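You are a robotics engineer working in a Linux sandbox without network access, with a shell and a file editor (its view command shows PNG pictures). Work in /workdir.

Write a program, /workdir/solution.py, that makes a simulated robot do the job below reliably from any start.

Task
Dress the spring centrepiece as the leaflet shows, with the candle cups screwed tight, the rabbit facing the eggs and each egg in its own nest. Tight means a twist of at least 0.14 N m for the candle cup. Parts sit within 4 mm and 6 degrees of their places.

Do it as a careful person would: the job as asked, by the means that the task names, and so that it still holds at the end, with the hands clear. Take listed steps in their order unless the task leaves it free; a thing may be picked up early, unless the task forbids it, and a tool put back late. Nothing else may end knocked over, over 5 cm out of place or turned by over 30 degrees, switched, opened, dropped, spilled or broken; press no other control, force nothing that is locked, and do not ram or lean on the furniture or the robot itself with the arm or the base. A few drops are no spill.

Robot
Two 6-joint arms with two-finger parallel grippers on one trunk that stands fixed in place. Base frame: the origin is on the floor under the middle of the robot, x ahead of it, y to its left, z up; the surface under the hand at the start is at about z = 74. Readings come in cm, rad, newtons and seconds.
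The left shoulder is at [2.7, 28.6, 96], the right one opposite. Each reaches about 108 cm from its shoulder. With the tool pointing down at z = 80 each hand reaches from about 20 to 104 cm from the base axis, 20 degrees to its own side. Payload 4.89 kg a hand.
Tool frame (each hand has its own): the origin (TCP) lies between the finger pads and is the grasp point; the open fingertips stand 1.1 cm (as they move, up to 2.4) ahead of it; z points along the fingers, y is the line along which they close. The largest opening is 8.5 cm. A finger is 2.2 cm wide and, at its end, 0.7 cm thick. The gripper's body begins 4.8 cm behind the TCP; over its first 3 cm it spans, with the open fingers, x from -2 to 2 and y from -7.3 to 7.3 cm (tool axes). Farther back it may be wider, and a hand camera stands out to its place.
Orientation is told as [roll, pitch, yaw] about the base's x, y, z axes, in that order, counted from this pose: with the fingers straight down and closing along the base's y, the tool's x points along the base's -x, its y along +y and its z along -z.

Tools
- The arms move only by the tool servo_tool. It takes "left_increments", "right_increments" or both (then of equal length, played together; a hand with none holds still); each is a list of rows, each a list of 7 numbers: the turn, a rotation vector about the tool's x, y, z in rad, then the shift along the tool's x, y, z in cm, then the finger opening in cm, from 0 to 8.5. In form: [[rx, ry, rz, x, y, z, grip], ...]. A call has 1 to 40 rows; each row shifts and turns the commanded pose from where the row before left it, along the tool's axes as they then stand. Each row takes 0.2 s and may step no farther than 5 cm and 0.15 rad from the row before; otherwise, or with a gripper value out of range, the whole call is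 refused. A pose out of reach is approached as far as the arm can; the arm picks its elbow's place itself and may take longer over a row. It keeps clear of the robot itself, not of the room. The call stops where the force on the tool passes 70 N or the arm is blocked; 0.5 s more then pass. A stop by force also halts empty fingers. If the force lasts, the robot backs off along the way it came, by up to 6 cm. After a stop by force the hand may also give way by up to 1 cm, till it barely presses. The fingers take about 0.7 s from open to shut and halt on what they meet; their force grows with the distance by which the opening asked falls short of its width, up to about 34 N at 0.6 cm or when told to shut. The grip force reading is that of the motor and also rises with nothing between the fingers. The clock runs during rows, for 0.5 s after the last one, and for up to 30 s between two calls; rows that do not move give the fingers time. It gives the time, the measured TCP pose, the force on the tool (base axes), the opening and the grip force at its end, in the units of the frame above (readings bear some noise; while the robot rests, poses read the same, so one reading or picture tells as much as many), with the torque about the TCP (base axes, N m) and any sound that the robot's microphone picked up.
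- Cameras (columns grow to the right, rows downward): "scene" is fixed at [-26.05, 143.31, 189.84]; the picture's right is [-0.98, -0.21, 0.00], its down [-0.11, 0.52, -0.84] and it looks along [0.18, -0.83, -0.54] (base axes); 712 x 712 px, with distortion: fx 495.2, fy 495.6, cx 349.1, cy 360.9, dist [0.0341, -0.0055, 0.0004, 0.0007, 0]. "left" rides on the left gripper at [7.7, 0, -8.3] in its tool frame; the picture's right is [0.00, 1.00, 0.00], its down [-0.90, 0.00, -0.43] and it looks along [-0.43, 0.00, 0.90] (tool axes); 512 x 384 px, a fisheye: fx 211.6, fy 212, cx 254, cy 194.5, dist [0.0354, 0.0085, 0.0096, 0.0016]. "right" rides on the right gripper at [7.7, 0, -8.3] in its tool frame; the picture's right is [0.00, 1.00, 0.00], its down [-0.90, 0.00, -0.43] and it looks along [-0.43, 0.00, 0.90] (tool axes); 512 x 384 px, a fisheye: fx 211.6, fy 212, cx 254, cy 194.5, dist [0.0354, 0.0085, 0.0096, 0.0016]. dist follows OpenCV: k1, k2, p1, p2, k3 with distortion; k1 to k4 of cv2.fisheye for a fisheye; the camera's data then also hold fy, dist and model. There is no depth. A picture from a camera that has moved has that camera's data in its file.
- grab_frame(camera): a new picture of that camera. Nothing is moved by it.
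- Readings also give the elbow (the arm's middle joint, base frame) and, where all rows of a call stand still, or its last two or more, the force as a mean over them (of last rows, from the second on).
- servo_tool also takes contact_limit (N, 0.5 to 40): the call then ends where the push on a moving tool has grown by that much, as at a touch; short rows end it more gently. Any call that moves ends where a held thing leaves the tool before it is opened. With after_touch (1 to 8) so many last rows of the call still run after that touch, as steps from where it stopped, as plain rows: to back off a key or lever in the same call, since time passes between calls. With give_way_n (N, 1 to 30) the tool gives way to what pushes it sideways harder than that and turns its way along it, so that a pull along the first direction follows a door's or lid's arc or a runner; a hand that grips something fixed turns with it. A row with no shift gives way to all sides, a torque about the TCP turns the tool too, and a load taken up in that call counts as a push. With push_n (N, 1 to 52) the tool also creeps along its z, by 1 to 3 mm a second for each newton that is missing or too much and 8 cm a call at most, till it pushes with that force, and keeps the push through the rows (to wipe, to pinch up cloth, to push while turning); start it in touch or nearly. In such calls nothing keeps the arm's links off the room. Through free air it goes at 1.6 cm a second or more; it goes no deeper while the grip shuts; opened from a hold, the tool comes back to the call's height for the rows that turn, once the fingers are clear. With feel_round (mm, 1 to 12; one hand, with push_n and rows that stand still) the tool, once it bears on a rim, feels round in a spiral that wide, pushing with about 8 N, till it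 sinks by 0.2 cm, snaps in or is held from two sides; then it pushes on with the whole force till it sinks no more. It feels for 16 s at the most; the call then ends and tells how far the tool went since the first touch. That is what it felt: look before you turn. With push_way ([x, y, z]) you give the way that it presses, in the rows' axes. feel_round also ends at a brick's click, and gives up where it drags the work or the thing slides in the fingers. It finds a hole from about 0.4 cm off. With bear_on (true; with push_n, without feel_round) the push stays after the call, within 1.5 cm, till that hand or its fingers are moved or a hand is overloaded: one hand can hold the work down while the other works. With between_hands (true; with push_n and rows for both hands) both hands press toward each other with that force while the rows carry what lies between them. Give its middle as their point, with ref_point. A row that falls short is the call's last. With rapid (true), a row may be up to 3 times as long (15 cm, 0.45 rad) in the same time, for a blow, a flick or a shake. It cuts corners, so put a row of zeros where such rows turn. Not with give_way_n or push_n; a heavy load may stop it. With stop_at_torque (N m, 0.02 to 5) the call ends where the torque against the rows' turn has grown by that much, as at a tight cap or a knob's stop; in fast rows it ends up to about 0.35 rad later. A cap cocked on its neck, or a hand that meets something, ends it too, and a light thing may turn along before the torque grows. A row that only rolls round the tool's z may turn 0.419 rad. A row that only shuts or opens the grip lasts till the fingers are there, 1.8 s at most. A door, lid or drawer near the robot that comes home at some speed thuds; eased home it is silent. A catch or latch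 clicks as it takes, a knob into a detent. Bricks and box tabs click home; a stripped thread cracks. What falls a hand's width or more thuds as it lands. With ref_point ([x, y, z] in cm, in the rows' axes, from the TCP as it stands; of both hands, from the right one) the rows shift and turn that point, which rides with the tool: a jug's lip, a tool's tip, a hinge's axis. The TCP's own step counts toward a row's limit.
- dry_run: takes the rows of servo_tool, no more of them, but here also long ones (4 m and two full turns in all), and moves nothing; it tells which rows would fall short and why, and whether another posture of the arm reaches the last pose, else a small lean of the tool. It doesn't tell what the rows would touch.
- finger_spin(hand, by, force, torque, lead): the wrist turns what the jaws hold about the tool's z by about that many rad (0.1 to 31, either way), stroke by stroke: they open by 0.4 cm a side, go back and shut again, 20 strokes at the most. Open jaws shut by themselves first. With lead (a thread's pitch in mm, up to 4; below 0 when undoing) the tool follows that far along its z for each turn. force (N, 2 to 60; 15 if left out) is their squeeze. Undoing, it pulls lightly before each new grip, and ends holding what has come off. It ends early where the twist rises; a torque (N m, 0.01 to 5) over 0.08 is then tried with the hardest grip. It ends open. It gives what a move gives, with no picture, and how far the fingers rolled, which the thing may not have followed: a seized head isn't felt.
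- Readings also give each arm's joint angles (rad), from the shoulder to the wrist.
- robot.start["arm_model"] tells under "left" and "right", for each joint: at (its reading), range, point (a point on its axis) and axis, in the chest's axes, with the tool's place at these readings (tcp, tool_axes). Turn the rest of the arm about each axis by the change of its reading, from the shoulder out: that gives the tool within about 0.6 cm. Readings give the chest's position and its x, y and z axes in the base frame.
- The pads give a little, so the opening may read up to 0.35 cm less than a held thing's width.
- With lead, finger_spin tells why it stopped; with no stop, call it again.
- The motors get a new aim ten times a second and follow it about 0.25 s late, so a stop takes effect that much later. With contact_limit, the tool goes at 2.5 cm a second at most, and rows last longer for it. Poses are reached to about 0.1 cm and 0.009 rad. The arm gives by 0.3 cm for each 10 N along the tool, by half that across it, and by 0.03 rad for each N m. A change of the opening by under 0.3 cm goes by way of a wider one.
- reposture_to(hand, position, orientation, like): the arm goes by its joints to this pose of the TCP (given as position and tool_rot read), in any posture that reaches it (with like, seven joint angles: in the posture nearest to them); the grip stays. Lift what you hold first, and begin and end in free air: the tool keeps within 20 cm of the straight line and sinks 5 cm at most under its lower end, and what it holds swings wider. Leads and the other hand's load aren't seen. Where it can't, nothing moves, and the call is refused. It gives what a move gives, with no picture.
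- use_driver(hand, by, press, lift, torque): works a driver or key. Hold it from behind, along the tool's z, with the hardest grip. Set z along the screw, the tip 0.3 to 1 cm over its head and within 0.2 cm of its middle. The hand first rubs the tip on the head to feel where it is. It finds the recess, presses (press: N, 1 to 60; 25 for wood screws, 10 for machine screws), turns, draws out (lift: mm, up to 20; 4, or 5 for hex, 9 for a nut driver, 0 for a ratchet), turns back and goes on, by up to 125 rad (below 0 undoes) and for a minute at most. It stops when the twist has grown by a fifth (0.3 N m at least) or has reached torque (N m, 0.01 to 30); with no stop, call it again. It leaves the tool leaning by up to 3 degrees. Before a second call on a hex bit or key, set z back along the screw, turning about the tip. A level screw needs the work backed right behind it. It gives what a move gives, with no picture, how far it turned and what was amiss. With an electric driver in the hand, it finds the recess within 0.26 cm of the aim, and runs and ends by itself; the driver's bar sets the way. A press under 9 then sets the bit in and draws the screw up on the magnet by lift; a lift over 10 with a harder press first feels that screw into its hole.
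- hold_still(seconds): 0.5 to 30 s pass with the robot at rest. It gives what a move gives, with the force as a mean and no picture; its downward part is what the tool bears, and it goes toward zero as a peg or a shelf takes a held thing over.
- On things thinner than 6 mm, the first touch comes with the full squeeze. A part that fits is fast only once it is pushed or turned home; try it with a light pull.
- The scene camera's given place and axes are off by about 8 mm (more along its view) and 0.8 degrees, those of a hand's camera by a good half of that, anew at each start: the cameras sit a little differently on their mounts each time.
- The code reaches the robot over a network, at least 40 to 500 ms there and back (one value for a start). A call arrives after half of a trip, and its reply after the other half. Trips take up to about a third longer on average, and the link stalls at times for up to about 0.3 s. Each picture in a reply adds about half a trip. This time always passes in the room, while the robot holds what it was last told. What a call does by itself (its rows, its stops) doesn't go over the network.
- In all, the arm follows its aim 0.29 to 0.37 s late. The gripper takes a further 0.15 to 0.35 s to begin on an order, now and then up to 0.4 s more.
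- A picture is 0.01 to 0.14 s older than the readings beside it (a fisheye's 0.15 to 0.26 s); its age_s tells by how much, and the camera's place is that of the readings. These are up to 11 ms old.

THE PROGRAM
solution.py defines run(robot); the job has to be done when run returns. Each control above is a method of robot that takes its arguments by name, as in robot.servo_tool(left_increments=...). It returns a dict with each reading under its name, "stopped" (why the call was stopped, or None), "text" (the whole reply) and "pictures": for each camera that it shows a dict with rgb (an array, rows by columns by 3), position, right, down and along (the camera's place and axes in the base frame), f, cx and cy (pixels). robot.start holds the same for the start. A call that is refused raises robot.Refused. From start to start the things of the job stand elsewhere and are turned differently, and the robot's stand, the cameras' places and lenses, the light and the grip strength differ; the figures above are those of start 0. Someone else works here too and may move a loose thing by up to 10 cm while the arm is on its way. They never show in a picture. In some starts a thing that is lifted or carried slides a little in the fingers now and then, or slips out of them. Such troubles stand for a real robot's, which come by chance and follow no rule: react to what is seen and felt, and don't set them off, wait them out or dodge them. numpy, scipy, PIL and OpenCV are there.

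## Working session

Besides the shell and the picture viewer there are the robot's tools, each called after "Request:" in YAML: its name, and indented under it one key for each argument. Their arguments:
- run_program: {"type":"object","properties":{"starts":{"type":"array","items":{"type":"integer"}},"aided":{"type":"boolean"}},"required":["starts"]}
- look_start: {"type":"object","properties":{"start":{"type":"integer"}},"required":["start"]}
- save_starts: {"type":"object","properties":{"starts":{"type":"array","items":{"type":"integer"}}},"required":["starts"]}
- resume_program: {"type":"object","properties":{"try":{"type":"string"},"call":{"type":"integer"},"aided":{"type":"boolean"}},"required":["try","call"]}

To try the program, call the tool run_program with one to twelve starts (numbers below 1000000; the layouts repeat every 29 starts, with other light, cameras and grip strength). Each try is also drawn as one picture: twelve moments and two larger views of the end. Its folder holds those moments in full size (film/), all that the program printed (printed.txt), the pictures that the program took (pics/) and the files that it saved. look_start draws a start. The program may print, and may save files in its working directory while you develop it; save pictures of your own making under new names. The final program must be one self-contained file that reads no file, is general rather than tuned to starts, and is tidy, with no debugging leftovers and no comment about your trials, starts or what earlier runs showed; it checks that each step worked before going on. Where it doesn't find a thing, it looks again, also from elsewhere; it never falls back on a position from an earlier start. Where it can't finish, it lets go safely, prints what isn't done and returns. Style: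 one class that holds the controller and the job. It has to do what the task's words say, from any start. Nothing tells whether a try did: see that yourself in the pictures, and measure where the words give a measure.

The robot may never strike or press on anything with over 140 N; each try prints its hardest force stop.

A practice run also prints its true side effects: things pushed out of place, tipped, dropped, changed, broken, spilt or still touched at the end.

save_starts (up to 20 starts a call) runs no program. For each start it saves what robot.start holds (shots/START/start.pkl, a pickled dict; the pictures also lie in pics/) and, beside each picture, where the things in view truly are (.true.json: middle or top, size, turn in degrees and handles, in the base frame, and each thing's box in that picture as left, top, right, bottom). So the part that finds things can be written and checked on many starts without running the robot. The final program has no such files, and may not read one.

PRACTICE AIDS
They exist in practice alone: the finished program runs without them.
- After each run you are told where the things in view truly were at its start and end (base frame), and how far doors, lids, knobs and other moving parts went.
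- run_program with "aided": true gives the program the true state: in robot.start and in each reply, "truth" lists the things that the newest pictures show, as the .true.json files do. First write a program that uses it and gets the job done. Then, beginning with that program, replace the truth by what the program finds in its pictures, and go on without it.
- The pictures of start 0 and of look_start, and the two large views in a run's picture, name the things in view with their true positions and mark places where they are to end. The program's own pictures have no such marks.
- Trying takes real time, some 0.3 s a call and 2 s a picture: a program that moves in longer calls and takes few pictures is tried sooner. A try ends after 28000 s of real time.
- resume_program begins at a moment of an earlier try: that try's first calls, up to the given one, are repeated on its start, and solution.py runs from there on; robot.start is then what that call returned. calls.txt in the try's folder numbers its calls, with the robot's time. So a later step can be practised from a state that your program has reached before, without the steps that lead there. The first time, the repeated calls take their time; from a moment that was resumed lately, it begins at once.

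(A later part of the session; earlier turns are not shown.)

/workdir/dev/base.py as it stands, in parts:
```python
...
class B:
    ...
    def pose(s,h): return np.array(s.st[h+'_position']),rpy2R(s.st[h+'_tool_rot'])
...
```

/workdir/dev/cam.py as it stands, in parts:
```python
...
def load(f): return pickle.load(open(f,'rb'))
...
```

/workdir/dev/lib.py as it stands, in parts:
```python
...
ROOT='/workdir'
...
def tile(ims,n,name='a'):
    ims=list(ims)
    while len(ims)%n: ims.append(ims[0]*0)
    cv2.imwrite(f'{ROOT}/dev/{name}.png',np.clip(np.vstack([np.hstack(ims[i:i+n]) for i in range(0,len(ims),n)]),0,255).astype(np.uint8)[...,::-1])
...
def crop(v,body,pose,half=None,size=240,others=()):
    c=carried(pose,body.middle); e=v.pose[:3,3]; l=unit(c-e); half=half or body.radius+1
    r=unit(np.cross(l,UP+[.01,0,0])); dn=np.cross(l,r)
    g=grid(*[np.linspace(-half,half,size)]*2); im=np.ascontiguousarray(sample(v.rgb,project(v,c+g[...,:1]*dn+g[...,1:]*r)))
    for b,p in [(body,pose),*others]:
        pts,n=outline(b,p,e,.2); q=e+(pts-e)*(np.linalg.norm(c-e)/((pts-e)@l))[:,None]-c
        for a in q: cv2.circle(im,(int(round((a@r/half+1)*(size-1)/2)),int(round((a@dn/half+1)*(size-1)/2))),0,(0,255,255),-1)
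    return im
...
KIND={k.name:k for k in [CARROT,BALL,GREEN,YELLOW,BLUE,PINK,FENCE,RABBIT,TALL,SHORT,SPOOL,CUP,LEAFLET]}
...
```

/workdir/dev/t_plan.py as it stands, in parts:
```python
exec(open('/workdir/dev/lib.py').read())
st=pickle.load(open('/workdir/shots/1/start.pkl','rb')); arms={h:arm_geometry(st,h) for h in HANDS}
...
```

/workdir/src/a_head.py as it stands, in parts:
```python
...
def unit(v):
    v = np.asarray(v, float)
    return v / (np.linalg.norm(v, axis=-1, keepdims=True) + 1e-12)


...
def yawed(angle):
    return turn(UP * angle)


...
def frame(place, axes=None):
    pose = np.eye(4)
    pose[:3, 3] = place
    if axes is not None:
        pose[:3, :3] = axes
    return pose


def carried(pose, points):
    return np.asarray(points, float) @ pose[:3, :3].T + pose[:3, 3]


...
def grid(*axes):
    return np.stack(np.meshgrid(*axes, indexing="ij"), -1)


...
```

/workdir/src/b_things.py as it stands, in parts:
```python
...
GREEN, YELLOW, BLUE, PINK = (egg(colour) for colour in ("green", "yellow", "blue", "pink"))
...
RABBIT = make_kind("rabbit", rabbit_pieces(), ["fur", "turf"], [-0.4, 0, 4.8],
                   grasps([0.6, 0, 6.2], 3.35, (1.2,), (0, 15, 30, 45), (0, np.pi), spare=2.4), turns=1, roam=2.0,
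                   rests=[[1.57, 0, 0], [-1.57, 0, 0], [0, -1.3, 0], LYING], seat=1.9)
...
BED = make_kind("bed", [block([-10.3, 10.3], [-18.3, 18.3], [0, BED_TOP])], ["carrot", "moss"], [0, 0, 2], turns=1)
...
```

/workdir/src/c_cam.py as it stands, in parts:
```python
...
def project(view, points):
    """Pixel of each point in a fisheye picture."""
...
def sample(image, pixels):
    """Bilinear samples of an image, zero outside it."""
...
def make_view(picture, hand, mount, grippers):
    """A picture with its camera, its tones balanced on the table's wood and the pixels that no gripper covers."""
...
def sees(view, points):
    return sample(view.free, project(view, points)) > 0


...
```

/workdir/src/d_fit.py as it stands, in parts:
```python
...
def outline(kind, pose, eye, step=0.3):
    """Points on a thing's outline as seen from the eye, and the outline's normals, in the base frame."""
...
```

View /workdir/runs/015_start3/film.png

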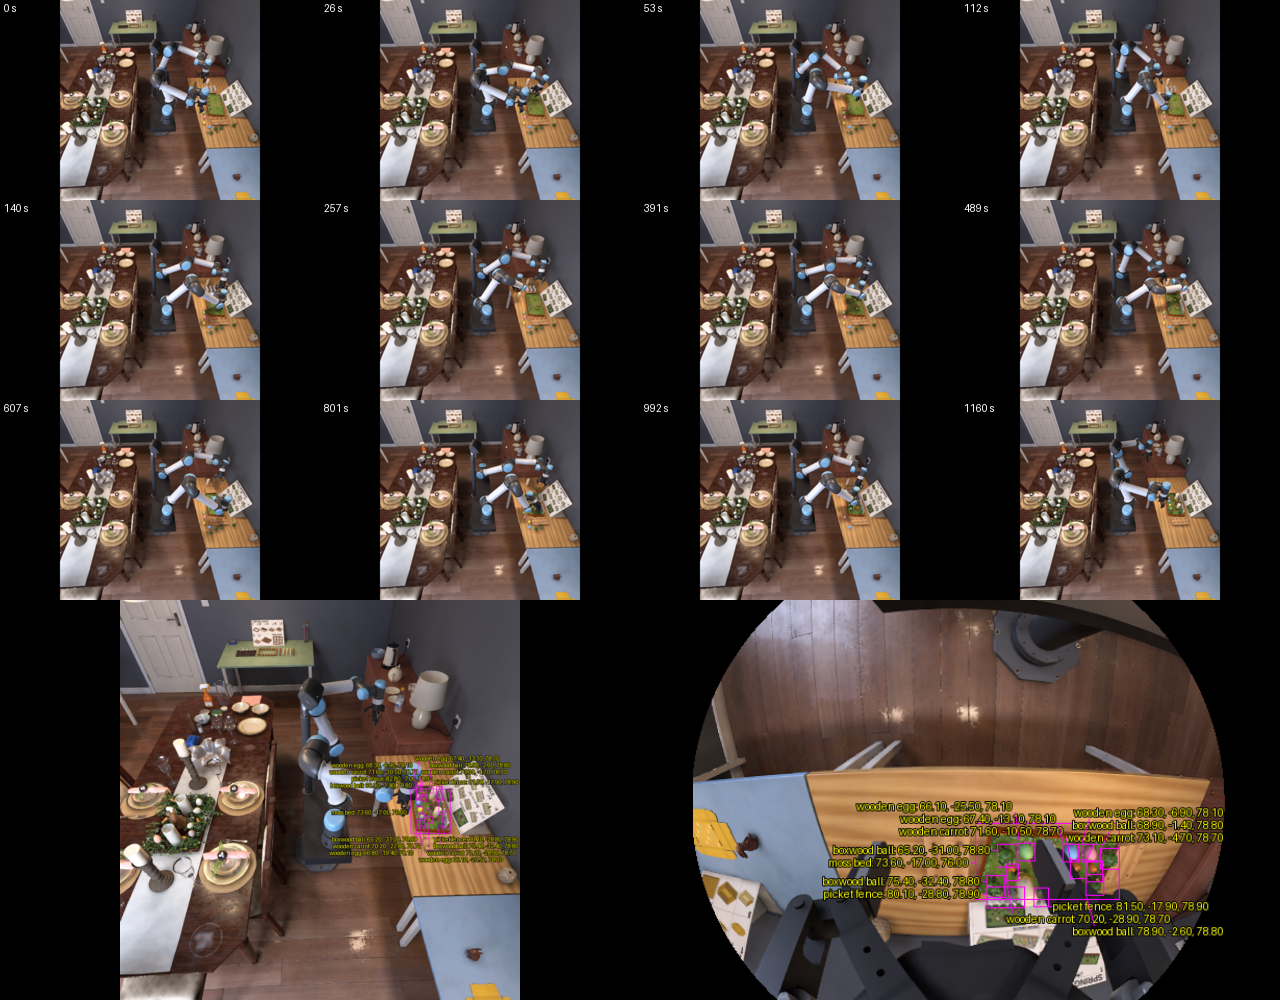

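```bash
cd /workdir && cat > dev/lg.sh <<'E'
#!/bin/bash
grep -v "contact_limit': 4" $1/log.txt | sed -e 's/stopped in row [0-9]* ([a-z]* hand)://; s/; the commanded pose is now the measured one//; s/ outline.*//; s/  */ /g' | cut -c1-170
E
chmod +x dev/lg.sh; dev/lg.sh runs/015_start1; ls -l --time-style=full-iso runs/015_start*/ | head -40; ls -l --time-style=full-iso runs/015_start3/pics | sed -n '2p;$p';  ls -l --time-style=full-iso runs/015_start1/pics | sed -n '2p;$p'
```

```text
[50 75] bed [60.67 3.89 74.06] -1.66 missing [] cpu 45
[50 75] PLAN candle cup [41.07 20.28 74.06] lean 0 left [ 2.4 -7.8 3.33] cost 0.7 tilt 0 0 room 2.0 2.0 cpu 47
[53 108] near 0.64 [ 0.01 -0.03 -0. ] [ 0. -0. 0.] 
[56 118] width 5.01 5.01
[62 132] held 0.71/1.4 [ 0.01 -0.02 -0.04] [ 0. 0. -0.] bed [0.02 0.01]
[63 137] lower True [-0. -0.02 -0.05] [0.0, 0.5, 0.5]
[68 142] inspect True 0.73/1.9 [-0.05 0.01 -0. ] [-0.1 -1.7 -0. ]
[71 215] finger_spin left {'hand': 'left', 'by': 24, 'force': 15, 'torque': 0.2, 'lead': 1.2} None [0.7, -0.4, 0.5] 7.38 18.326 [62.88 -3.99 80.2 ] 
[72 238] finger_spin left {'hand': 'left', 'by': 24, 'force': 15, 'torque': 0.2, 'lead': 1.2} the twist at the wrist rose to the torque asked for [0.2, 0.0, -0.4] 7.38 0.
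[76 241] inspect True 0.72/1.9 [-0.05 0.01 0.06] [1.6 2. 0. ]
[76 241] PLAN candle cup [44.4 10.73 74.06] lean 0 left [2.4 7.8 3.33] cost 0.7 tilt 0 0 room 2.0 2.0 cpu 54
[79 247] near 0.76 [-0.01 0.03 -0. ] [0. 0. 0.] 
[82 256] width 4.93 4.93
[87 262] held 0.70/1.2 [ 0.01 -0.02 -0.06] [ 0. -0. -0.] bed [0.01 0. ]
[88 267] lower True [-0.02 -0.03 -0.07] [-0.2, 0.0, 0.5]
[93 272] inspect True 0.76/1.9 [-0.03 0.04 -0.05] [ 1.3 0.9 -0. ]
[96 347] finger_spin left {'hand': 'left', 'by': 24, 'force': 15, 'torque': 0.2, 'lead': 1.2} None [0.0, -0.3, 0.7] 7.34 18.326 [63.25 11.62 80.18] 
[97 370] finger_spin left {'hand': 'left', 'by': 24, 'force': 15, 'torque': 0.2, 'lead': 1.2} the twist at the wrist rose to the torque asked for [-0.4, 0.5, 0.2] 7.34 0.
[101 373] inspect True 0.73/1.9 [-0. 0.01 -0.03] [ 0.1 -0.4 -0. ]
[101 373] PLAN fence [61.83 34.06 75.06] lean 0 left [ 7.88 -11. 1.2 ] cost 1.2 tilt 0 0 room 2.0 1.8 cpu 61
[104 379] near 0.92 [ 0.01 0.01 -0. ] [ 0.1 -0.3 -0.1] 
[107 386] width 0.8 0.8
[113 402] held 0.86/1.2 [-0.01 0.07 0.06] [-0. -0. -0.] bed [-0.04 -0.03]
[114 406] lower FAILED [0.03 0.01 1.4 ] [0.1, 1.2, 0.2]
[118 408] held 0.88/1.2 [-0.01 0.02 0.01] [-0. 0. -0.] bed [0.01 0. ]
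[120 421] servo_tool left {'push_n': 8, 'feel_round': 3} it sank and bears again, or is held from two sides [1.2, 0.6, -0.2] 0.8 [68.02 -7.4 82.27] 
[120 421] lower True [-0.08 0.02 0.03] [1.2, 0.6, -0.2]
[125 426] inspect True 0.87/1.9 [-0.09 -0.01 0.09] [-0.3 0.6 -0.6]
[125 426] PLAN fence [67.31 34.72 75.06] lean 0 left [7.88 0. 1.2 ] cost 1.2 tilt 0 0 room 2.0 2.0 cpu 66
[128 432] near 0.95 [ 0.02 0.01 -0. ] [-0.3 -0.1 -0.1] 
[131 439] width 0.78 0.78
[136 448] held 0.91/0.8 [-0. 0.03 0.08] [-0. -0. -0.] bed [ 0. -0.01]
[137 454] lower True [-0.01 0. 0.09] [0.2, -1.5, 0.0]
[142 458] inspect True 0.89/1.5 [-0.01 -0.01 0.1 ] [-0.6 0.7 -0.4]
[142 458] PLAN fence [72.8 35.37 75.06] lean 0 left [ 7.88 11. 1.2 ] cost 1.3 tilt 0 0 room 2.0 1.8 cpu 70
[145 463] near 0.95 [ 0.01 0.01 -0. ] [-0.1 -0. -0. ] 
[148 471] width 0.82 0.82
[153 479] held 0.94/0.8 [-0.03 0.07 0.05] [-0.3 1.1 -0.3] bed [-0. 0.01]
[154 484] lower FAILED [ 0.02 -0. 1.45] [-0.3, -1.1, 0.8]
[158 486] held 0.94/0.8 [ 0.01 -0.01 -0.04] [ 0. -0. -0.] bed [0.01 0.01]
[159 491] lower True [-0.05 -0.01 0.02] [0.5, 0.6, 0.7]
[164 496] inspect True 0.92/1.5 [-0. 0.01 0.12] [-0.2 0.9 -0.1]
[164 496] PLAN rabbit [48.59 32.84 74.06] lean 0 left [2.18 0. 1.9 ] cost 0.7 tilt 0 0 room 2.0 2.0 cpu 76
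[167 502] near 0.85 [-0. 0.02 0. ] [-0. 0. 0.4] 
[170 510] width 3.35 3.35
[176 522] held 0.76/0.9 [-0.08 0.04 0.04] [-0.8 0.5 -1.3] bed [-0. 0.05]
[177 526] lower True [ 0.02 -0.08 0.25] [-0.1, 0.0, -0.7]
[182 531] inspect True 0.73/1.4 [ 0.03 -0.1 0.18] [-0. 0.6 0.9]
[182 531] PLAN carrot [ 54.1 -19.79 74.86] lean 0 left [-2. 12.2 1. ] cost 0.9 tilt 0 0 room 2.0 1.8 cpu 85
[186 543] near 0.74 [ 0.03 -0.03 0. ] [0.3 0.2 0. ] 
[189 550] width 1.82 1.82
[194 560] held 0.73/0.9 [-0.05 0.01 0.04] [-0. 0. 0.] bed [ 0. -0.03]
[195 565] lower True [-0.09 -0.05 0.05] [-0.3, 0.4, -0.3]
[200 569] inspect True 0.69/1.5 [-0.09 -0.06 -0.04] [1.4 1.2 0. ]
[200 569] PLAN carrot [ 59.3 -20.79 74.86] lean 0 right [-2.81 6.25 1. ] cost 0.9 tilt 0 0 room 2.0 1.5 cpu 91
[203 580] near 0.72 [-0.05 0.07 -0. ] [ 0. -0.2 -0. ] 
[206 588] width 1.79 1.79
[212 606] held 0.68/0.9 [ 0.08 0. -0.15] [ 0.6 1.6 -0. ] bed [-0.04 0.02]
[213 612] lower True [ 0.03 -0.04 -0.13] [-0.2, -0.2, 0.1]
[218 616] inspect True 0.70/1.4 [ 0.01 -0.05 -0.01] [0.1 0.5 0. ]
[218 616] PLAN carrot [ 64.35 -21.64 74.86] lean 0 right [-2.81 -6.25 1. ] cost 0.9 tilt 0 0 room 2.0 1.5 cpu 98
[221 625] near 0.66 [-0.02 0.03 0. ] [0.1 0.1 0. ] 
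[224 632] width 1.8 1.8
[229 639] held 0.69/1.0 [ 0.09 0. -0.12] [-1.2 0.9 0. ] bed [0.01 0.01]
[230 645] lower True [-0.01 -0.07 -0.13] [-1.0, -0.8, 0.1]
[235 649] inspect True 0.66/1.6 [-0.05 -0.05 0.02] [ 0.4 2.4 -0. ]
[235 649] PLAN carrot [ 69.47 -22.52 74.86] lean 0 right [ -2. -12.2 1. ] cost 0.9 tilt 0 0 room 2.0 1.5 cpu 102
[238 655] near 0.74 [0.03 0.05 0. ] [-0. 0.3 0. ] 
[241 663] width 1.77 1.77
[246 669] held 0.56/1.0 [-0.11 0.02 0.09] [ 0. 0. -0.] bed [ 0. -0.02]
[247 674] lower True [0.02 0.01 0.1 ] [-1.1, -0.8, -0.3]
[252 679] inspect True 0.67/1.5 [ 0.09 0.09 -0.08] [ 0.6 -0.2 -0. ]
[252 679] PLAN boxwood ball [ 63.35 -43.55 75.5 ] lean 88 right [ 3.49 14.9 1. ] cost 4.1 tilt 43 45 room 1.5 1.3 cpu 108
[255 689] near 0.86 [-0.02 0.07 0.25] [ 0.8 -0.6 -0.3] 
[258 696] width 3.56 3.56
[264 712] held 0.63/1.2 [-0.03 0.05 0.01] [-0.8 1.6 -0. ] bed [-0. 0.]
[265 718] lower True [-0.08 0.01 0.03] [1.2, 0.0, 0.2]
[270 722] inspect True 0.74/1.3 [0.01 0.06 0.03] [1.6 0.5 0. ]
[270 722] PLAN boxwood ball [ 76.59 -29.41 75.77] lean 91 right RELAY [ 20.22 -32.04 1.85] cost 6.3 tilt 1 0 room 1.7 2.0 cpu 118
[273 734] near 0.86 [-0.05 0.01 0.07] [ 0.8 -1.9 0.6] 
[276 742] width 3.51 3.51
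[281 754] held 0.77/1.2 [ 0.04 -0.01 0.09] [0. 0. 0.] bed [-0. 0.]
[282 758] lower True [ 0.06 -0.02 -0.14] [1.2, 1.1, 1.1]
[287 763] PLAN boxwood ball [ 79.14 -28.53 76.11] lean 92 right [ 3.49 -14.9 1. ] cost 3.7 tilt 47 45 room 1.3 1.4 cpu 123
[299 784] SEARCH boxwood ball [ 79.86 -34.28 75.86] (array([ 78.57, -34.4 , 75.73]), 87)
[299 784] near 0.83 [-1.29 -0.12 -0.13] [-5.1 -0.3 -7.8] AGAIN
[299 784] PLAN boxwood ball [ 78.64 -28.61 75.46] lean 87 right [ 3.49 -14.9 1. ] cost 3.8 tilt 42 45 room 1.0 1.4 cpu 130
[302 800] near 0.81 [ 0. -0.02 0.09] [-0.6 0. 0.3] 
[305 808] width 3.46 3.46
[311 826] held 0.64/1.1 [-0.1 0.09 -0.05] [ 0. -0. 0.] bed [-0. 0.]
[312 830] lower FAILED [0.01 0.01 1.51] [0.4, -0.1, 0.3]
[316 833] held 0.63/1.1 [0.04 0.01 0.03] [ 0.8 2.7 -0. ] bed [-0. 0.]
[317 840] lower True [-0.05 0.06 -0.05] [0.7, 0.5, 1.0]
[322 844] inspect True 0.76/1.2 [-0.02 0.09 -0.04] [-0.6 0.8 0. ]
[322 844] PLAN boxwood ball [ 43.7 -15.25 75.49] lean 87 left [-6.6 14.9 1. ] cost 4.0 tilt 32 55 room 0.8 2.0 cpu 139
[326 857] near 0.81 [-0.01 -0.09 0.2 ] [-1.1 0.3 0.2] 
[329 865] width 3.56 3.56
[334 880] held 0.63/1.3 [0.23 0.06 0.02] [-0.7 4.3 0. ] bed [-0. 0.]
[335 886] lower True [0.08 0. 0.07] [0.1, 0.0, -0.3]
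[340 890] inspect True 0.64/1.6 [0.01 0.02 0.06] [-0.5 1.2 0. ]
[340 890] PLAN boxwood ball [ 75.6 -23.99 75.35] lean 86 right [ -6.6 -14.9 1. ] cost 6.8 tilt 16 70 room 0.5 1.6 cpu 143
[343 900] near 0.83 [-0.08 -0.01 0.25] [ 0.5 0.1 -0.4] 
[346 907] width 3.79 3.79
[351 925] held 0.70/1.5 [0.22 0.04 0.1 ] [0.3 4.4 0. ] bed [-0. 0.]
[352 931] lower True [-0.01 0.06 0.05] [-0.3, -0.5, 0.9]
[357 935] inspect True 0.73/1.6 [-0.05 0.07 -0.02] [-0.2 -0.1 -0. ]
[357 935] PLAN green egg [45.51 -8.18 74.06] lean 0 right [-6.6 -9.39 1.7 ] cost 1.1 tilt 0 0 room 1.6 1.0 cpu 149
[361 947] near 0.93 [-0.01 -0.01 -0. ] [0. 0. 0.] 
[364 955] width 3.4 3.4
[370 970] held 0.52/1.2 [-0.05 0. 0.01] [-0. 0. -0.] bed [-0. 0.]
[371 976] lower True [-0.04 0.04 0.02] [0.3, 0.4, 0.8]
[376 980] inspect True 0.71/1.5 [-0.07 0.03 0.04] [-1. 0.7 -0. ]
[376 980] PLAN yellow egg [ 50.67 -41.93 74.06] lean 0 right [-6.6 -3.12 1.7 ] cost 0.8 tilt 0 0 room 2.0 1.2 cpu 154
[379 987] near 0.96 [ 0.02 -0. 0. ] [-0. -0. -0.] 
[382 995] width 3.31 3.31
[388 1010] held 0.54/1.1 [ 0.11 0.02 -0.14] [-0.3 5.5 -0. ] bed [-0. 0.]
[389 1016] lower True [-0.01 0.03 -0.09] [-0.9, -0.3, 0.7]
[394 1020] inspect True 0.76/1.2 [ 0.17 0. -0.08] [-0.1 1.4 0. ]
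[394 1020] PLAN blue egg [44.16 -1.66 74.06] lean 0 left [-6.6 3.12 1.7 ] cost 0.9 tilt 0 0 room 2.0 1.2 cpu 159
[398 1031] near 0.94 [ 0.01 -0.03 -0. ] [0. 0. 0.] 
[401 1039] width 3.34 3.34
[406 1054] held 0.66/1.2 [ 0. -0. 0.03] [ 0. -0. 0.] bed [-0. 0.]
[407 1058] lower True [-0.03 -0.06 0.03] [0.0, 0.6, -0.1]
[412 1063] inspect True 0.82/1.4 [ 0.05 -0.02 -0.06] [-1.4 3. 0. ]
[412 1063] PLAN pink egg [ 44.59 -26.99 74.06] lean 0 right [-6.6 9.39 1.7 ] cost 1.1 tilt 0 0 room 2.0 1.0 cpu 165
[416 1076] near 0.97 [ 0. -0.02 0. ] [-0. 0. 0.] 
[419 1084] width 3.39 3.39
[425 1097] held 0.58/0.9 [-0.05 0.02 -0.07] [-0. 0. -0.] bed [-0. 0.]
[426 1101] lower True [ 0.05 0.04 -0.06] [0.3, 0.1, 0.2]
[431 1106] inspect True 0.78/1.3 [0.03 0.05 0.07] [-1.1 2. 0. ]
[431 1106] PLAN short candle [48.86 42.96 74.06] lean 0 left [ 2.4 -7.8 4.67] cost 0.8 tilt 0 0 room 2.0 1.4 cpu 169
[434 1112] near 0.75 [-0.11 0. -0. ] [ 0. -0. 0.] 
[437 1121] width 3.99 3.99
[443 1142] held 0.87/1.0 [ 0.04 0.01 -0.03] [-2.3 -3. -0. ] bed [-0. 0.]
[444 1146] lower True [ 0.02 -0.02 0.24] [0.2, -0.8, 0.5]
[449 1151] inspect True 0.91/1.3 [-0.02 -0.01 -0.07] [-0.5 -0.3 -0. ]
[449 1151] PLAN tall candle [59.87 51.49 74.06] lean 0 left [2.4 7.8 4.67] cost 0.8 tilt 0 0 room 2.0 2.0 cpu 172
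[452 1158] near 0.81 [-0.04 -0.03 -0. ] [ 0. -0. -0.] 
[455 1166] width 3.97 3.97
[460 1175] held 0.93/1.2 [-0.06 0.02 0.03] [-0.6 -1.9 0. ] bed [-0. 0.]
[461 1180] lower True [-0.01 -0.01 0.23] [-0.6, 0.3, 1.3]
[466 1184] inspect True 0.88/1.5 [-0.05 0.02 0.01] [ 0.1 -0.4 0. ]
runs/015_start1/:
total 2604
-rw-r--r-- 1 agent agent   10689 1970-01-01 00:00:00.000000000 +0000 calls.txt
drwxr-xr-x 2 agent agent    4096 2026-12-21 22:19:30.583333229 +0000 film
-rw-r--r-- 1 agent agent 1258097 1970-01-01 00:00:00.000000000 +0000 film.png
-rw-r--r-- 1 agent agent   17299 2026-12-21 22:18:18.562037716 +0000 log.txt
drwxr-xr-x 2 agent agent   12288 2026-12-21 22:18:18.177328730 +0000 pics
-rw-r--r-- 1 agent agent      55 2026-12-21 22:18:33.438060923 +0000 printed.txt
-rw-r--r-- 1 agent agent  114263 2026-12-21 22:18:33.438060923 +0000 records.pkl
-rw-r--r-- 1 agent agent  584947 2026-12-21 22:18:33.390041349 +0000 sheet0.jpg
-rw-r--r-- 1 agent agent  557673 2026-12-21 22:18:33.434041351 +0000 sheet1.jpg
-rw-r--r-- 1 agent agent   84454 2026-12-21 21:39:17.082417078 +0000 solution.py

runs/015_start3/:
total 2688
-rw-r--r-- 1 agent agent   11336 1970-01-01 00:00:00.000000000 +0000 calls.txt
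drwxr-xr-x 2 agent agent    4096 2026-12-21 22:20:23.657203739 +0000 film
-rw-r--r-- 1 agent agent 1202192 1970-01-01 00:00:00.000000000 +0000 film.png
-rw-r--r-- 1 agent agent   20195 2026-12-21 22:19:21.931156042 +0000 log.txt
drwxr-xr-x 2 agent agent   12288 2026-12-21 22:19:21.510468736 +0000 pics
-rw-r--r-- 1 agent agent      55 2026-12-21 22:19:29.384186677 +0000 printed.txt
-rw-r--r-- 1 agent agent  122566 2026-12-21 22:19:29.384186677 +0000 records.pkl
-rw-r--r-- 1 agent agent  601068 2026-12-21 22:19:29.328186675 +0000 sheet0.jpg
-rw-r--r-- 1 agent agent  591513 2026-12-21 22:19:29.372186677 +0000 sheet1.jpg
-rw-r--r-- 1 agent agent   82565 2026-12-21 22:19:29.380186677 +0000 sheet2.jpg
-rw-r--r-- 1 agent agent   84454 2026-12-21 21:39:14.148397521 +0000 solution.py
-rw-r--r-- 1 agent agent    269 1970-01-01 00:00:00.000000000 +0000 000_left.json
-rw-r--r-- 1 agent agent 300467 1970-01-01 00:00:00.000000000 +0000 538_right.png
-rw-r--r-- 1 agent agent    267 1970-01-01 00:00:00.000000000 +0000 000_left.json
-rw-r--r-- 1 agent agent 286028 1970-01-01 00:00:00.000000000 +0000 510_right.png
```

View /workdir/runs/015_start3/sheet0.jpg

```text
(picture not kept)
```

View /workdir/runs/015_start3/sheet1.jpg

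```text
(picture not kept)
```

```bash
cd /workdir && cat dev/lib.py; ls runs/015_start3/pics | head -12; sed -n '1,6p;40,75p' runs/015_start3/calls.txt; cat runs/015_start3/pics/538_right.json; ls runs dev
```

```text
import pickle,glob,os,sys,time
ROOT='/workdir'
for f in sorted(glob.glob(ROOT+'/src/[a-r]_*.py')): exec(compile(open(f).read(),f,'exec'))
np.set_printoptions(precision=2,suppress=True,linewidth=170)
def dataset(s):
    return pickle.load(open(sorted(glob.glob(f'{ROOT}/runs/0[01][0-9]_start{s}/data.pkl'))[-1],'rb'))
def truth(d):
    T={}
    for e in d:
        t=e['truth']; t=t['things'] if isinstance(t,dict) else t
        for x in t or []: T[(x['name'],tuple(x['centre']))]=x
    return list(T.values())
def calibrated(s):
    f=f'{ROOT}/dev/cache/cal{s}.pkl'; d=dataset(s)
    if not os.path.exists(f):
        os.makedirs(ROOT+'/dev/cache',exist_ok=True)
        tb=[t for t in truth(d) if 'bed' in t['name']][0]
        bed0=frame([*tb['centre'][:2],74],yawed(np.radians(tb['yaw']+90)))
        vs=[make_view(e['pic'],e['hand'],e['mount'],{e['hand']:(e['tool'],e['width'])}) for e in d]
        m0={e['hand']:e['mount'] for e in d}
        rs=[find_rings(v,bed0,1.5,0.036) for v in vs]
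        def un(p): return {h:nudged(m0[h],p[6*i:6*i+6]) for i,h in enumerate(HANDS)},frame(bed0[:3,3]+[p[12],p[13],0],bed0[:3,:3]@yawed(p[14]))
        def res(p):
            m,bed=un(p); e=[]
            for v,r in zip(vs,rs):
                v.pose=v.tool@m[v.hand]
                if len(r.numbers)>3: e.append(ring_errors(v,r,bed))
            return np.concatenate(e)
        pickle.dump(un(least_squares(res,np.zeros(15),loss='soft_l1',f_scale=.3).x),open(f,'wb'))
    m,bed=pickle.load(open(f,'rb'))
    vs=[make_view(e['pic'],e['hand'],m[e['hand']],{e['hand']:(e['tool'],e['width'])}) for e in d]
    for v,e in zip(vs,d): v.tag=e['tag']
    return vs,bed,truth(d),m
def tile(ims,n,name='a'):
    ims=list(ims)
    while len(ims)%n: ims.append(ims[0]*0)
    cv2.imwrite(f'{ROOT}/dev/{name}.png',np.clip(np.vstack([np.hstack(ims[i:i+n]) for i in range(0,len(ims),n)]),0,255).astype(np.uint8)[...,::-1])
STAND=[2,2,1e-3,1e-3,1e-3,1.]; FREE=[2,2,2,.5,.5,.5]
def crop(v,body,pose,half=None,size=240,others=()):
    c=carried(pose,body.middle); e=v.pose[:3,3]; l=unit(c-e); half=half or body.radius+1
    r=unit(np.cross(l,UP+[.01,0,0])); dn=np.cross(l,r)
    g=grid(*[np.linspace(-half,half,size)]*2); im=np.ascontiguousarray(sample(v.rgb,project(v,c+g[...,:1]*dn+g[...,1:]*r)))
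    for b,p in [(body,pose),*others]:
        pts,n=outline(b,p,e,.2); q=e+(pts-e)*(np.linalg.norm(c-e)/((pts-e)@l))[:,None]-c
        for a in q: cv2.circle(im,(int(round((a@r/half+1)*(size-1)/2)),int(round((a@dn/half+1)*(size-1)/2))),0,(0,255,255),-1)
    return im
def nearest(vs,p,n=4):
    ok=[v for v in vs if sample(v.free,project(v,np.array([p]*2)))[0]>.99]
    return sorted(ok,key=lambda v:np.linalg.norm(v.pose[:3,3]-p))[:n]
def xviews(run,s):
    m,bed=pickle.load(open(f'{ROOT}/dev/cache/cal{s}.pkl','rb')); d=pickle.load(open(f'{ROOT}/runs/{run}_start{s}/x.pkl','rb'))
    vs=[make_view(e['pic'],e['hand'],m[e['hand']],{e['hand']:(e['tool'],e['width'])}) for e in d]
    for v,e in zip(vs,d): v.tag=e['tag']; v.tools=e['tools']; v.truth=e['truth']
    return vs,bed
KIND={k.name:k for k in [CARROT,BALL,GREEN,YELLOW,BLUE,PINK,FENCE,RABBIT,TALL,SHORT,SPOOL,CUP,LEAFLET]}
def world(s):
    w=pickle.load(open(f'{ROOT}/dev/cache/world{s}.pkl','rb')); w['things']=[Record(kind=KIND[n],pose=p) for n,p in w['things']]; return w
000_left.json
000_left.png
000_right.json
000_right.png
000_scene.json
000_scene.png
003_left.json
003_left.png
007_left.json
007_left.png
011_left.json
011_left.png
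1 3.7 s servo_tool
2 4.8 s hold_still
3 4.8 s grab_frame
4 6.8 s servo_tool
5 7.9 s hold_still
6 8.0 s grab_frame
40 57.9 s grab_frame
41 61.2 s servo_tool
42 62.3 s hold_still
43 62.4 s grab_frame
44 64.3 s servo_tool
45 67.4 s servo_tool
46 68.5 s hold_still
47 68.6 s grab_frame
48 72.3 s servo_tool
49 73.4 s hold_still
50 73.5 s grab_frame
51 106.2 s servo_tool
52 107.3 s hold_still
53 107.3 s grab_frame
54 112.1 s servo_tool
55 114.3 s servo_tool
56 115.8 s servo_tool
57 119.0 s servo_tool
58 124.3 s servo_tool
59 125.4 s hold_still
60 125.5 s grab_frame
61 125.7 s grab_frame
62 130.3 s servo_tool
63 131.6 s servo_tool
64 132.7 s hold_still
65 132.8 s grab_frame
66 133.0 s grab_frame
67 138.7 s servo_tool
68 140.2 s servo_tool
69 142.1 s servo_tool
70 143.2 s hold_still
71 143.3 s grab_frame
72 143.5 s grab_frame
73 145.9 s servo_tool
74 148.8 s servo_tool
75 217.1 s finger_spin
{"position": [87.39, -27.0, 98.41], "right": [-0.8658, -0.5004, -0.0011], "down": [-0.2693, 0.4639, 0.844], "along": [-0.4219, 0.731, -0.5363], "f": 211.6, "cx": 254.0, "cy": 194.5, "fy": 212.0, "dist": [0.0354, 0.0085, 0.0096, 0.0016], "model": "fisheye", "age_s": 0.243}dev:
a.png
b.png
ba.py
ba2.py
base.py
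cache
cal.py
cal1.pkl
cam.py
collect.py
det.sh
fitrab.py
fitshape.py
geo.py
hooks.py
kin.py
left.png
lg.sh
lib.py
m0.png
m12.png
m18.png
m24.png
m6.png
mk.sh
mkx.sh
ortho.py
right.png
scene.png
sheet.py
t_a.py
t_bed.py
t_cal.py
t_col.py
t_cup.py
t_det.py
t_ex.py
t_fit.py
t_fit2.py
t_mos.py
t_plan.py
t_plot.py
t_proto.py
t_rab.py
t_room.py
t_shape.py
t_stud.py
t_tab.py
x1.py
x2.py
x3.py
xbase.py

runs:
003_start1
004_start1
005_start1
006_start1
007_start1
008_start1
009_start0
010_start1
010_start10
010_start11
010_start12
010_start2
010_start3
010_start4
010_start5
010_start6
010_start7
010_start8
010_start9
011_start1
012_start1
013_start1
014_start3
015_start1
015_start3
```

```bash
cd /workdir && cat >> dev/lib.py <<'E'
import json
KIND['bed']=BED
class Run:
    def __init__(s,name):
        s.dir=f'{ROOT}/runs/{name}'; s.rec=pickle.load(open(s.dir+'/records.pkl','rb'))
        fs=[f for f in sorted(glob.glob(s.dir+'/pics/*.png'),key=lambda f:int(os.path.basename(f).split('_')[0])) if not os.path.basename(f).startswith('000')]
        fs=fs[len(fs)-len(s.rec):]
        s.by={r['n']:(r,f) for r,f in zip(s.rec,fs)}
    def view(s,n):
        r,f=s.by[n]; pic=json.load(open(f[:-4]+'.json')); pic['rgb']=cv2.imread(f)[...,::-1].copy()
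        v=make_view(pic,r['hand'],r['mount'] if n>50 else [x for x in s.rec if x['hand']==r['hand']][-1]['mount'],r['grippers']); v.n=n; v.rec=r
        v.things=[Record(kind=KIND[k],pose=p) for k,p in r['things']]; return v
    def show(s,ns,cols=3,scale=1,name='a'):
        ims=[]
        for n in ns:
            im=cv2.resize(s.view(n).rgb,None,fx=scale,fy=scale); cv2.putText(im,str(n),(4,16),0,.6,(255,255,0),2); ims.append(im)
        tile(ims,cols,name)
E
cat > dev/t_run.py <<'E'
exec(open('/workdir/dev/lib.py').read())
R=Run('015_start3'); ims=[]
P=frame([52.61,-46.07,74.03])
for n in R.by:
    if n<180 or n>392: continue
    v=R.view(n)
    if sees(v,P[:3,3][None]+[0,0,2])[0] and np.linalg.norm(v.pose[:3,3]-P[:3,3])<60:
        im=crop(v,YELLOW,P,half=9,size=120); cv2.putText(im,str(n),(2,12),0,.45,(255,255,0),1); ims.append(im)
tile(ims,12)
R.show([301,302,454,455,493,494],3,name='b')
E
python dev/t_run.py
```

```text
(no output)
```

View /workdir/dev/a.png

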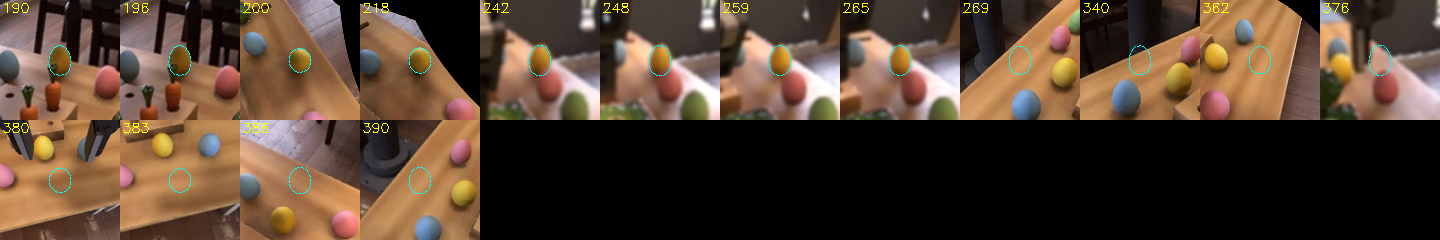

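View /workdir/dev/b.png

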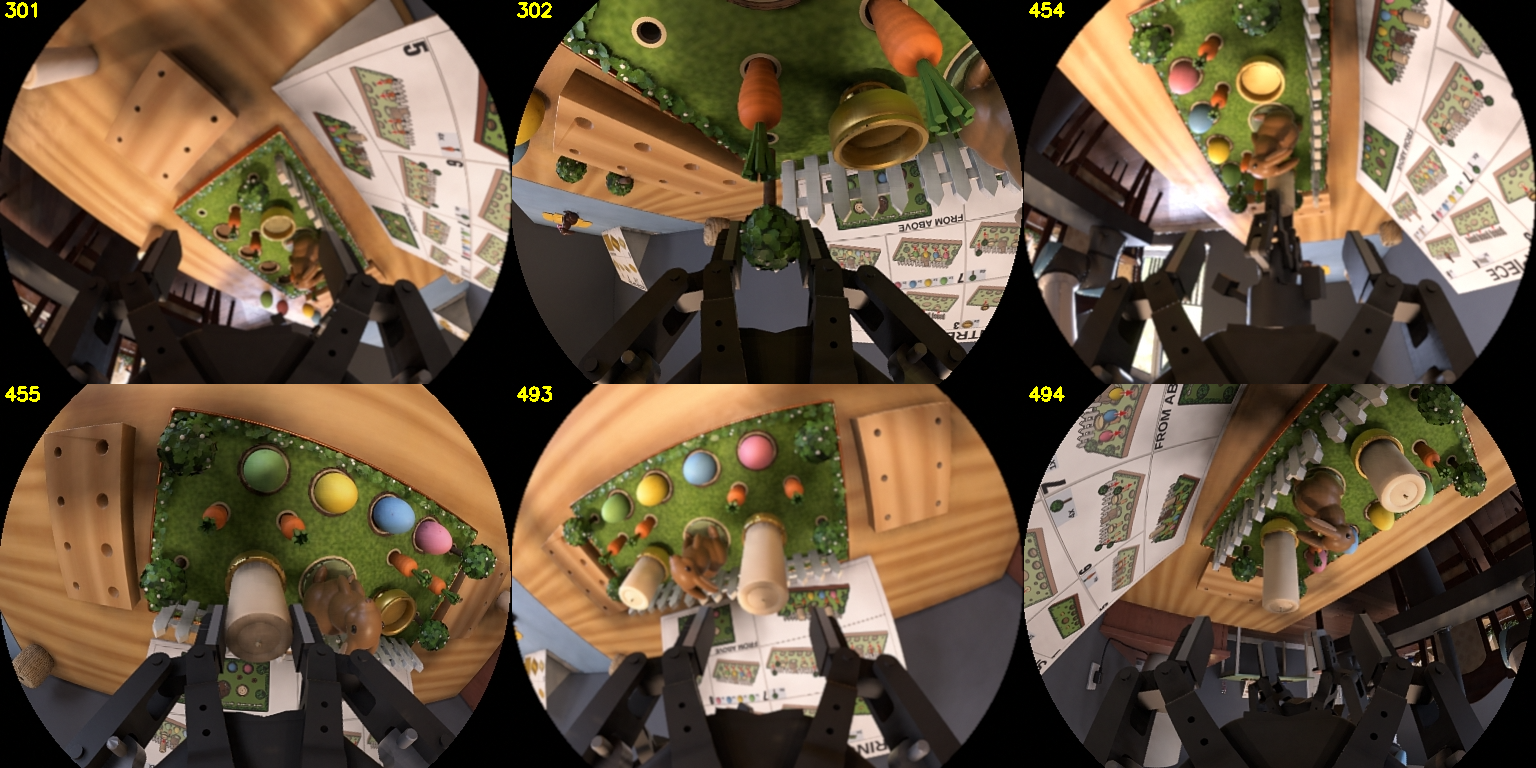

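```bash
cd /workdir && cat > dev/t_leaf.py <<'E'
exec(open('/workdir/dev/lib.py').read())
# rectify the leaflet's face from every recorded view, keep the sharpest
best=[]
for name in ['015_start3','015_start1']:
    R=Run(name)
    L=[p for k,p in R.rec[-1]['things'] if k=='leaflet'][0]
    up=unit([15,0,25.7]); 
    c=carried(L,up*5+[0,-12,0])
    for n in R.by:
        r=R.by[n][0]; d=np.linalg.norm(r['pose'][:3,3]-c); s=unit(c-r['pose'][:3,3]); nrm=L[:3,:3]@unit([25.7,0,-15])
        if n>50 and s@r['pose'][:3,2]>.45: best.append((d/max(s@nrm,.05)**.5,name,n))
best.sort(); print(best[:12])
ims=[]
for _,name,n in best[:8]:
    R=Run(name); v=R.view(n); L=[p for k,p in R.rec[-1]['things'] if k=='leaflet'][0]
    g=grid(np.linspace(12,0,300),np.linspace(-1,-21,500)); pts=g[...,:1]*up+g[...,1:]*np.array([0,1,0])
    im=np.ascontiguousarray(sample(v.rgb,project(v,carried(L,pts)))); cv2.putText(im,f'{name} {n}',(2,12),0,.45,(255,255,0),1); ims.append(im)
tile(ims,3)
E
python dev/t_leaf.py; ls runs/00[3-8]_start1 runs/003_start1/pics | head -60
```

```text
[(np.float64(20.36361693421418), '015_start3', 143), (np.float64(20.57961359854646), '015_start3', 148), (np.float64(22.586238468003348), '015_start1', 112), (np.float64(22.682373231830102), '015_start1', 117), (np.float64(23.008705214781685), '015_start3', 125), (np.float64(23.110041538668188), '015_start1', 176), (np.float64(23.110041538668188), '015_start1', 182), (np.float64(23.63021640473464), '015_start1', 158), (np.float64(23.63021640473464), '015_start1', 164), (np.float64(23.647225980416145), '015_start1', 153), (np.float64(24.207809296812744), '015_start1', 280), (np.float64(24.207809296812744), '015_start1', 286)]
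runs/003_start1:
pics

runs/003_start1/pics:
000_left.json
000_left.png
000_right.json
000_right.png
000_scene.json
000_scene.png

runs/004_start1:
bed.pkl
bed.png
bed1.pkl
bed1.png
calls.txt
film
film.png
leaf0.pkl
leaf0.png
leaf1.pkl
leaf1.png
leaf2.pkl
leaf2.png
leaf3.pkl
leaf3.png
leaf4.pkl
leaf4.png
leaf5.pkl
leaf5.png
leaf6.pkl
leaf6.png
pics
printed.txt
solution.py

runs/005_start1:
bedL0.pkl
bedL0.png
bedL1.pkl
bedL1.png
bedL2.pkl
bedL2.png
bedL3.pkl
bedL3.png
bedL4.pkl
bedL4.png
bedL5.pkl
bedL5.png
bedL6.pkl
bedL6.png
bedL7.pkl
bedL7.png
bedR0.pkl
bedR0.png
bedR1.pkl
bedR1.png
bedR2.pkl
bedR2.png
```

View /workdir/dev/a.png

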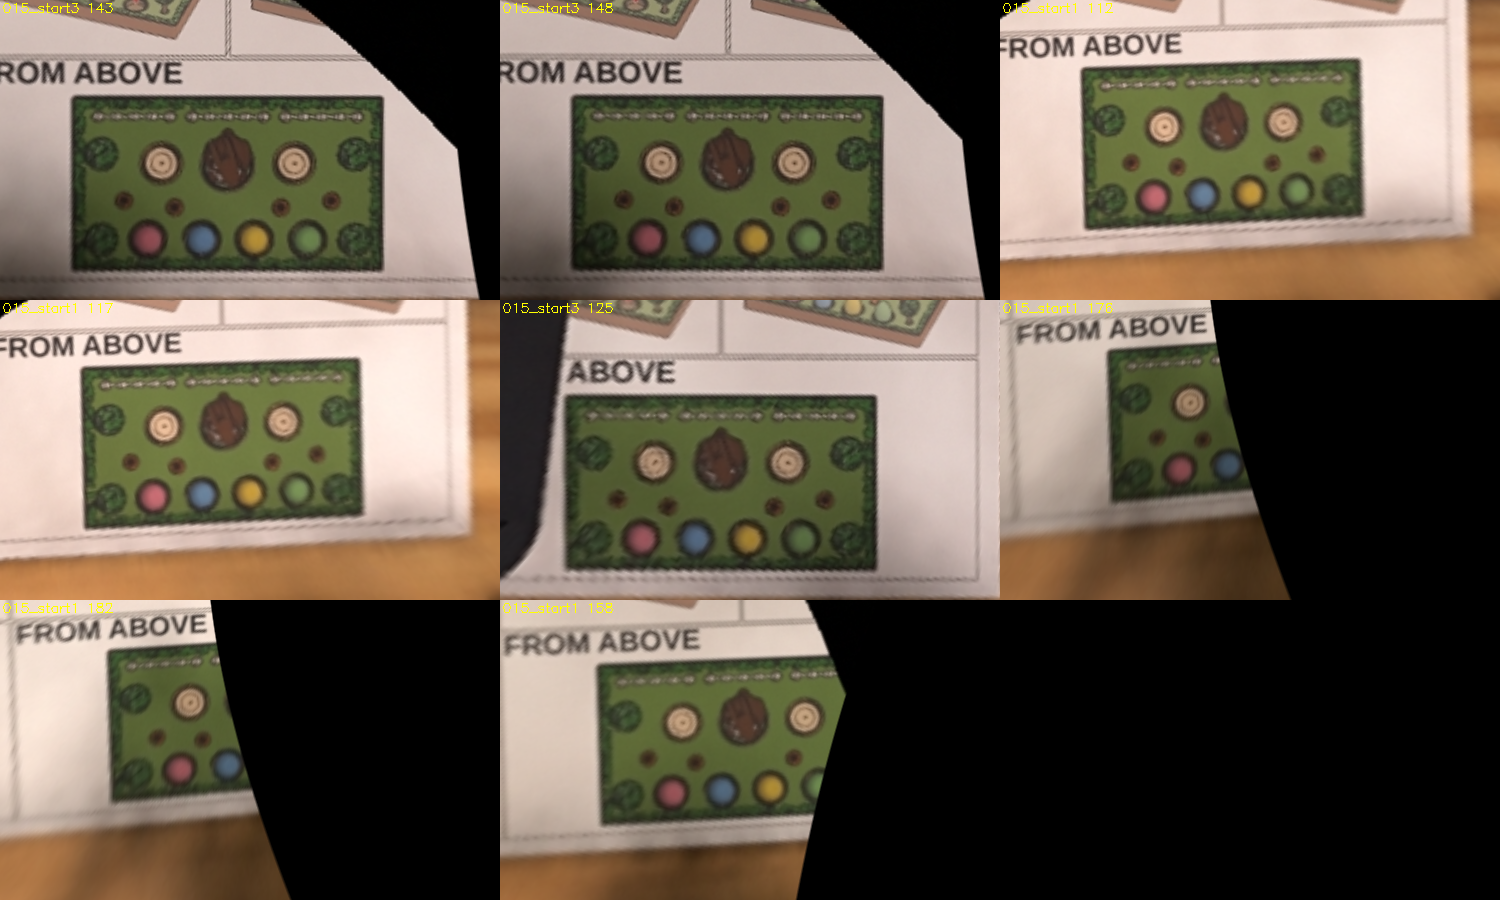

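```bash
cd /workdir && cat > dev/t_leaf.py <<'E'
exec(open('/workdir/dev/lib.py').read())
up=unit([15,0,25.7]); ims=[]
acc=0
for name,n in [('015_start3',143),('015_start3',148),('015_start3',125)]:
    R=Run(name); v=R.view(n); L=[p for k,p in R.rec[-1]['things'] if k=='leaflet'][0]
    g=grid(np.linspace(12,0,900),np.linspace(-1,-21,1500)); pts=g[...,:1]*up+g[...,1:]*np.array([0,1,0])
    im=np.ascontiguousarray(cv2.remap(v.rgb,project(v,carried(L,pts)).astype(np.float32),None,cv2.INTER_CUBIC))
    # dark frame corners by line fits
    gr=im.astype(float).sum(2); 
    m=((im[...,1].astype(int)>im[...,0]*.98)&(gr<330)&(gr>20)).astype(np.uint8); m=cv2.morphologyEx(m,cv2.MORPH_CLOSE,np.ones((25,25))); m=cv2.morphologyEx(m,cv2.MORPH_OPEN,np.ones((45,45)))
    cs,_=cv2.findContours(m,0,1); c=max(cs,key=cv2.contourArea)[:,0].astype(float)
    q=np.array([c[(c@w).argmax()] for w in ([-1,-1],[1,-1],[1,1],[-1,1])],np.float32); print(q.ravel())
    S=60; W,H=36.6*S,20.6*S
    Hm=cv2.getPerspectiveTransform(q,np.float32([[0,0],[W,0],[W,H],[0,H]])); w=cv2.warpPerspective(im,Hm,(int(W),int(H)))
    cx,cy=int(W/2),int(H/2-2.18*S); t=np.clip(w[cy-270:cy+230,cx-250:cx+250].astype(float)*2.0,0,255).astype(np.uint8); acc=acc+t/3
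    ims.append(t)
def over(t,yaw):
    t=np.ascontiguousarray(t.astype(np.uint8)); P=frame([0,0,0],yawed(np.pi+yaw))
    for piece in RABBIT.pieces:
        p=carried(P,piece); h=cv2.convexHull(np.c_[250-p[:,1]*S,270-p[:,0]*S].astype(np.float32)); cv2.polylines(t,[h.astype(np.int32)],True,(0,255,255),1)
    return t
tile(ims+[acc,over(acc,0),over(acc,.1)],3)
E
python dev/t_leaf.py
```

```text
[ 225.  298. 1139.  298. 1133.  802.  227.  803.]
[ 229.  293. 1141.  300. 1134.  797.  227.  796.]
[ 202.  299. 1119.  296. 1118.  794.  209.  797.]
```

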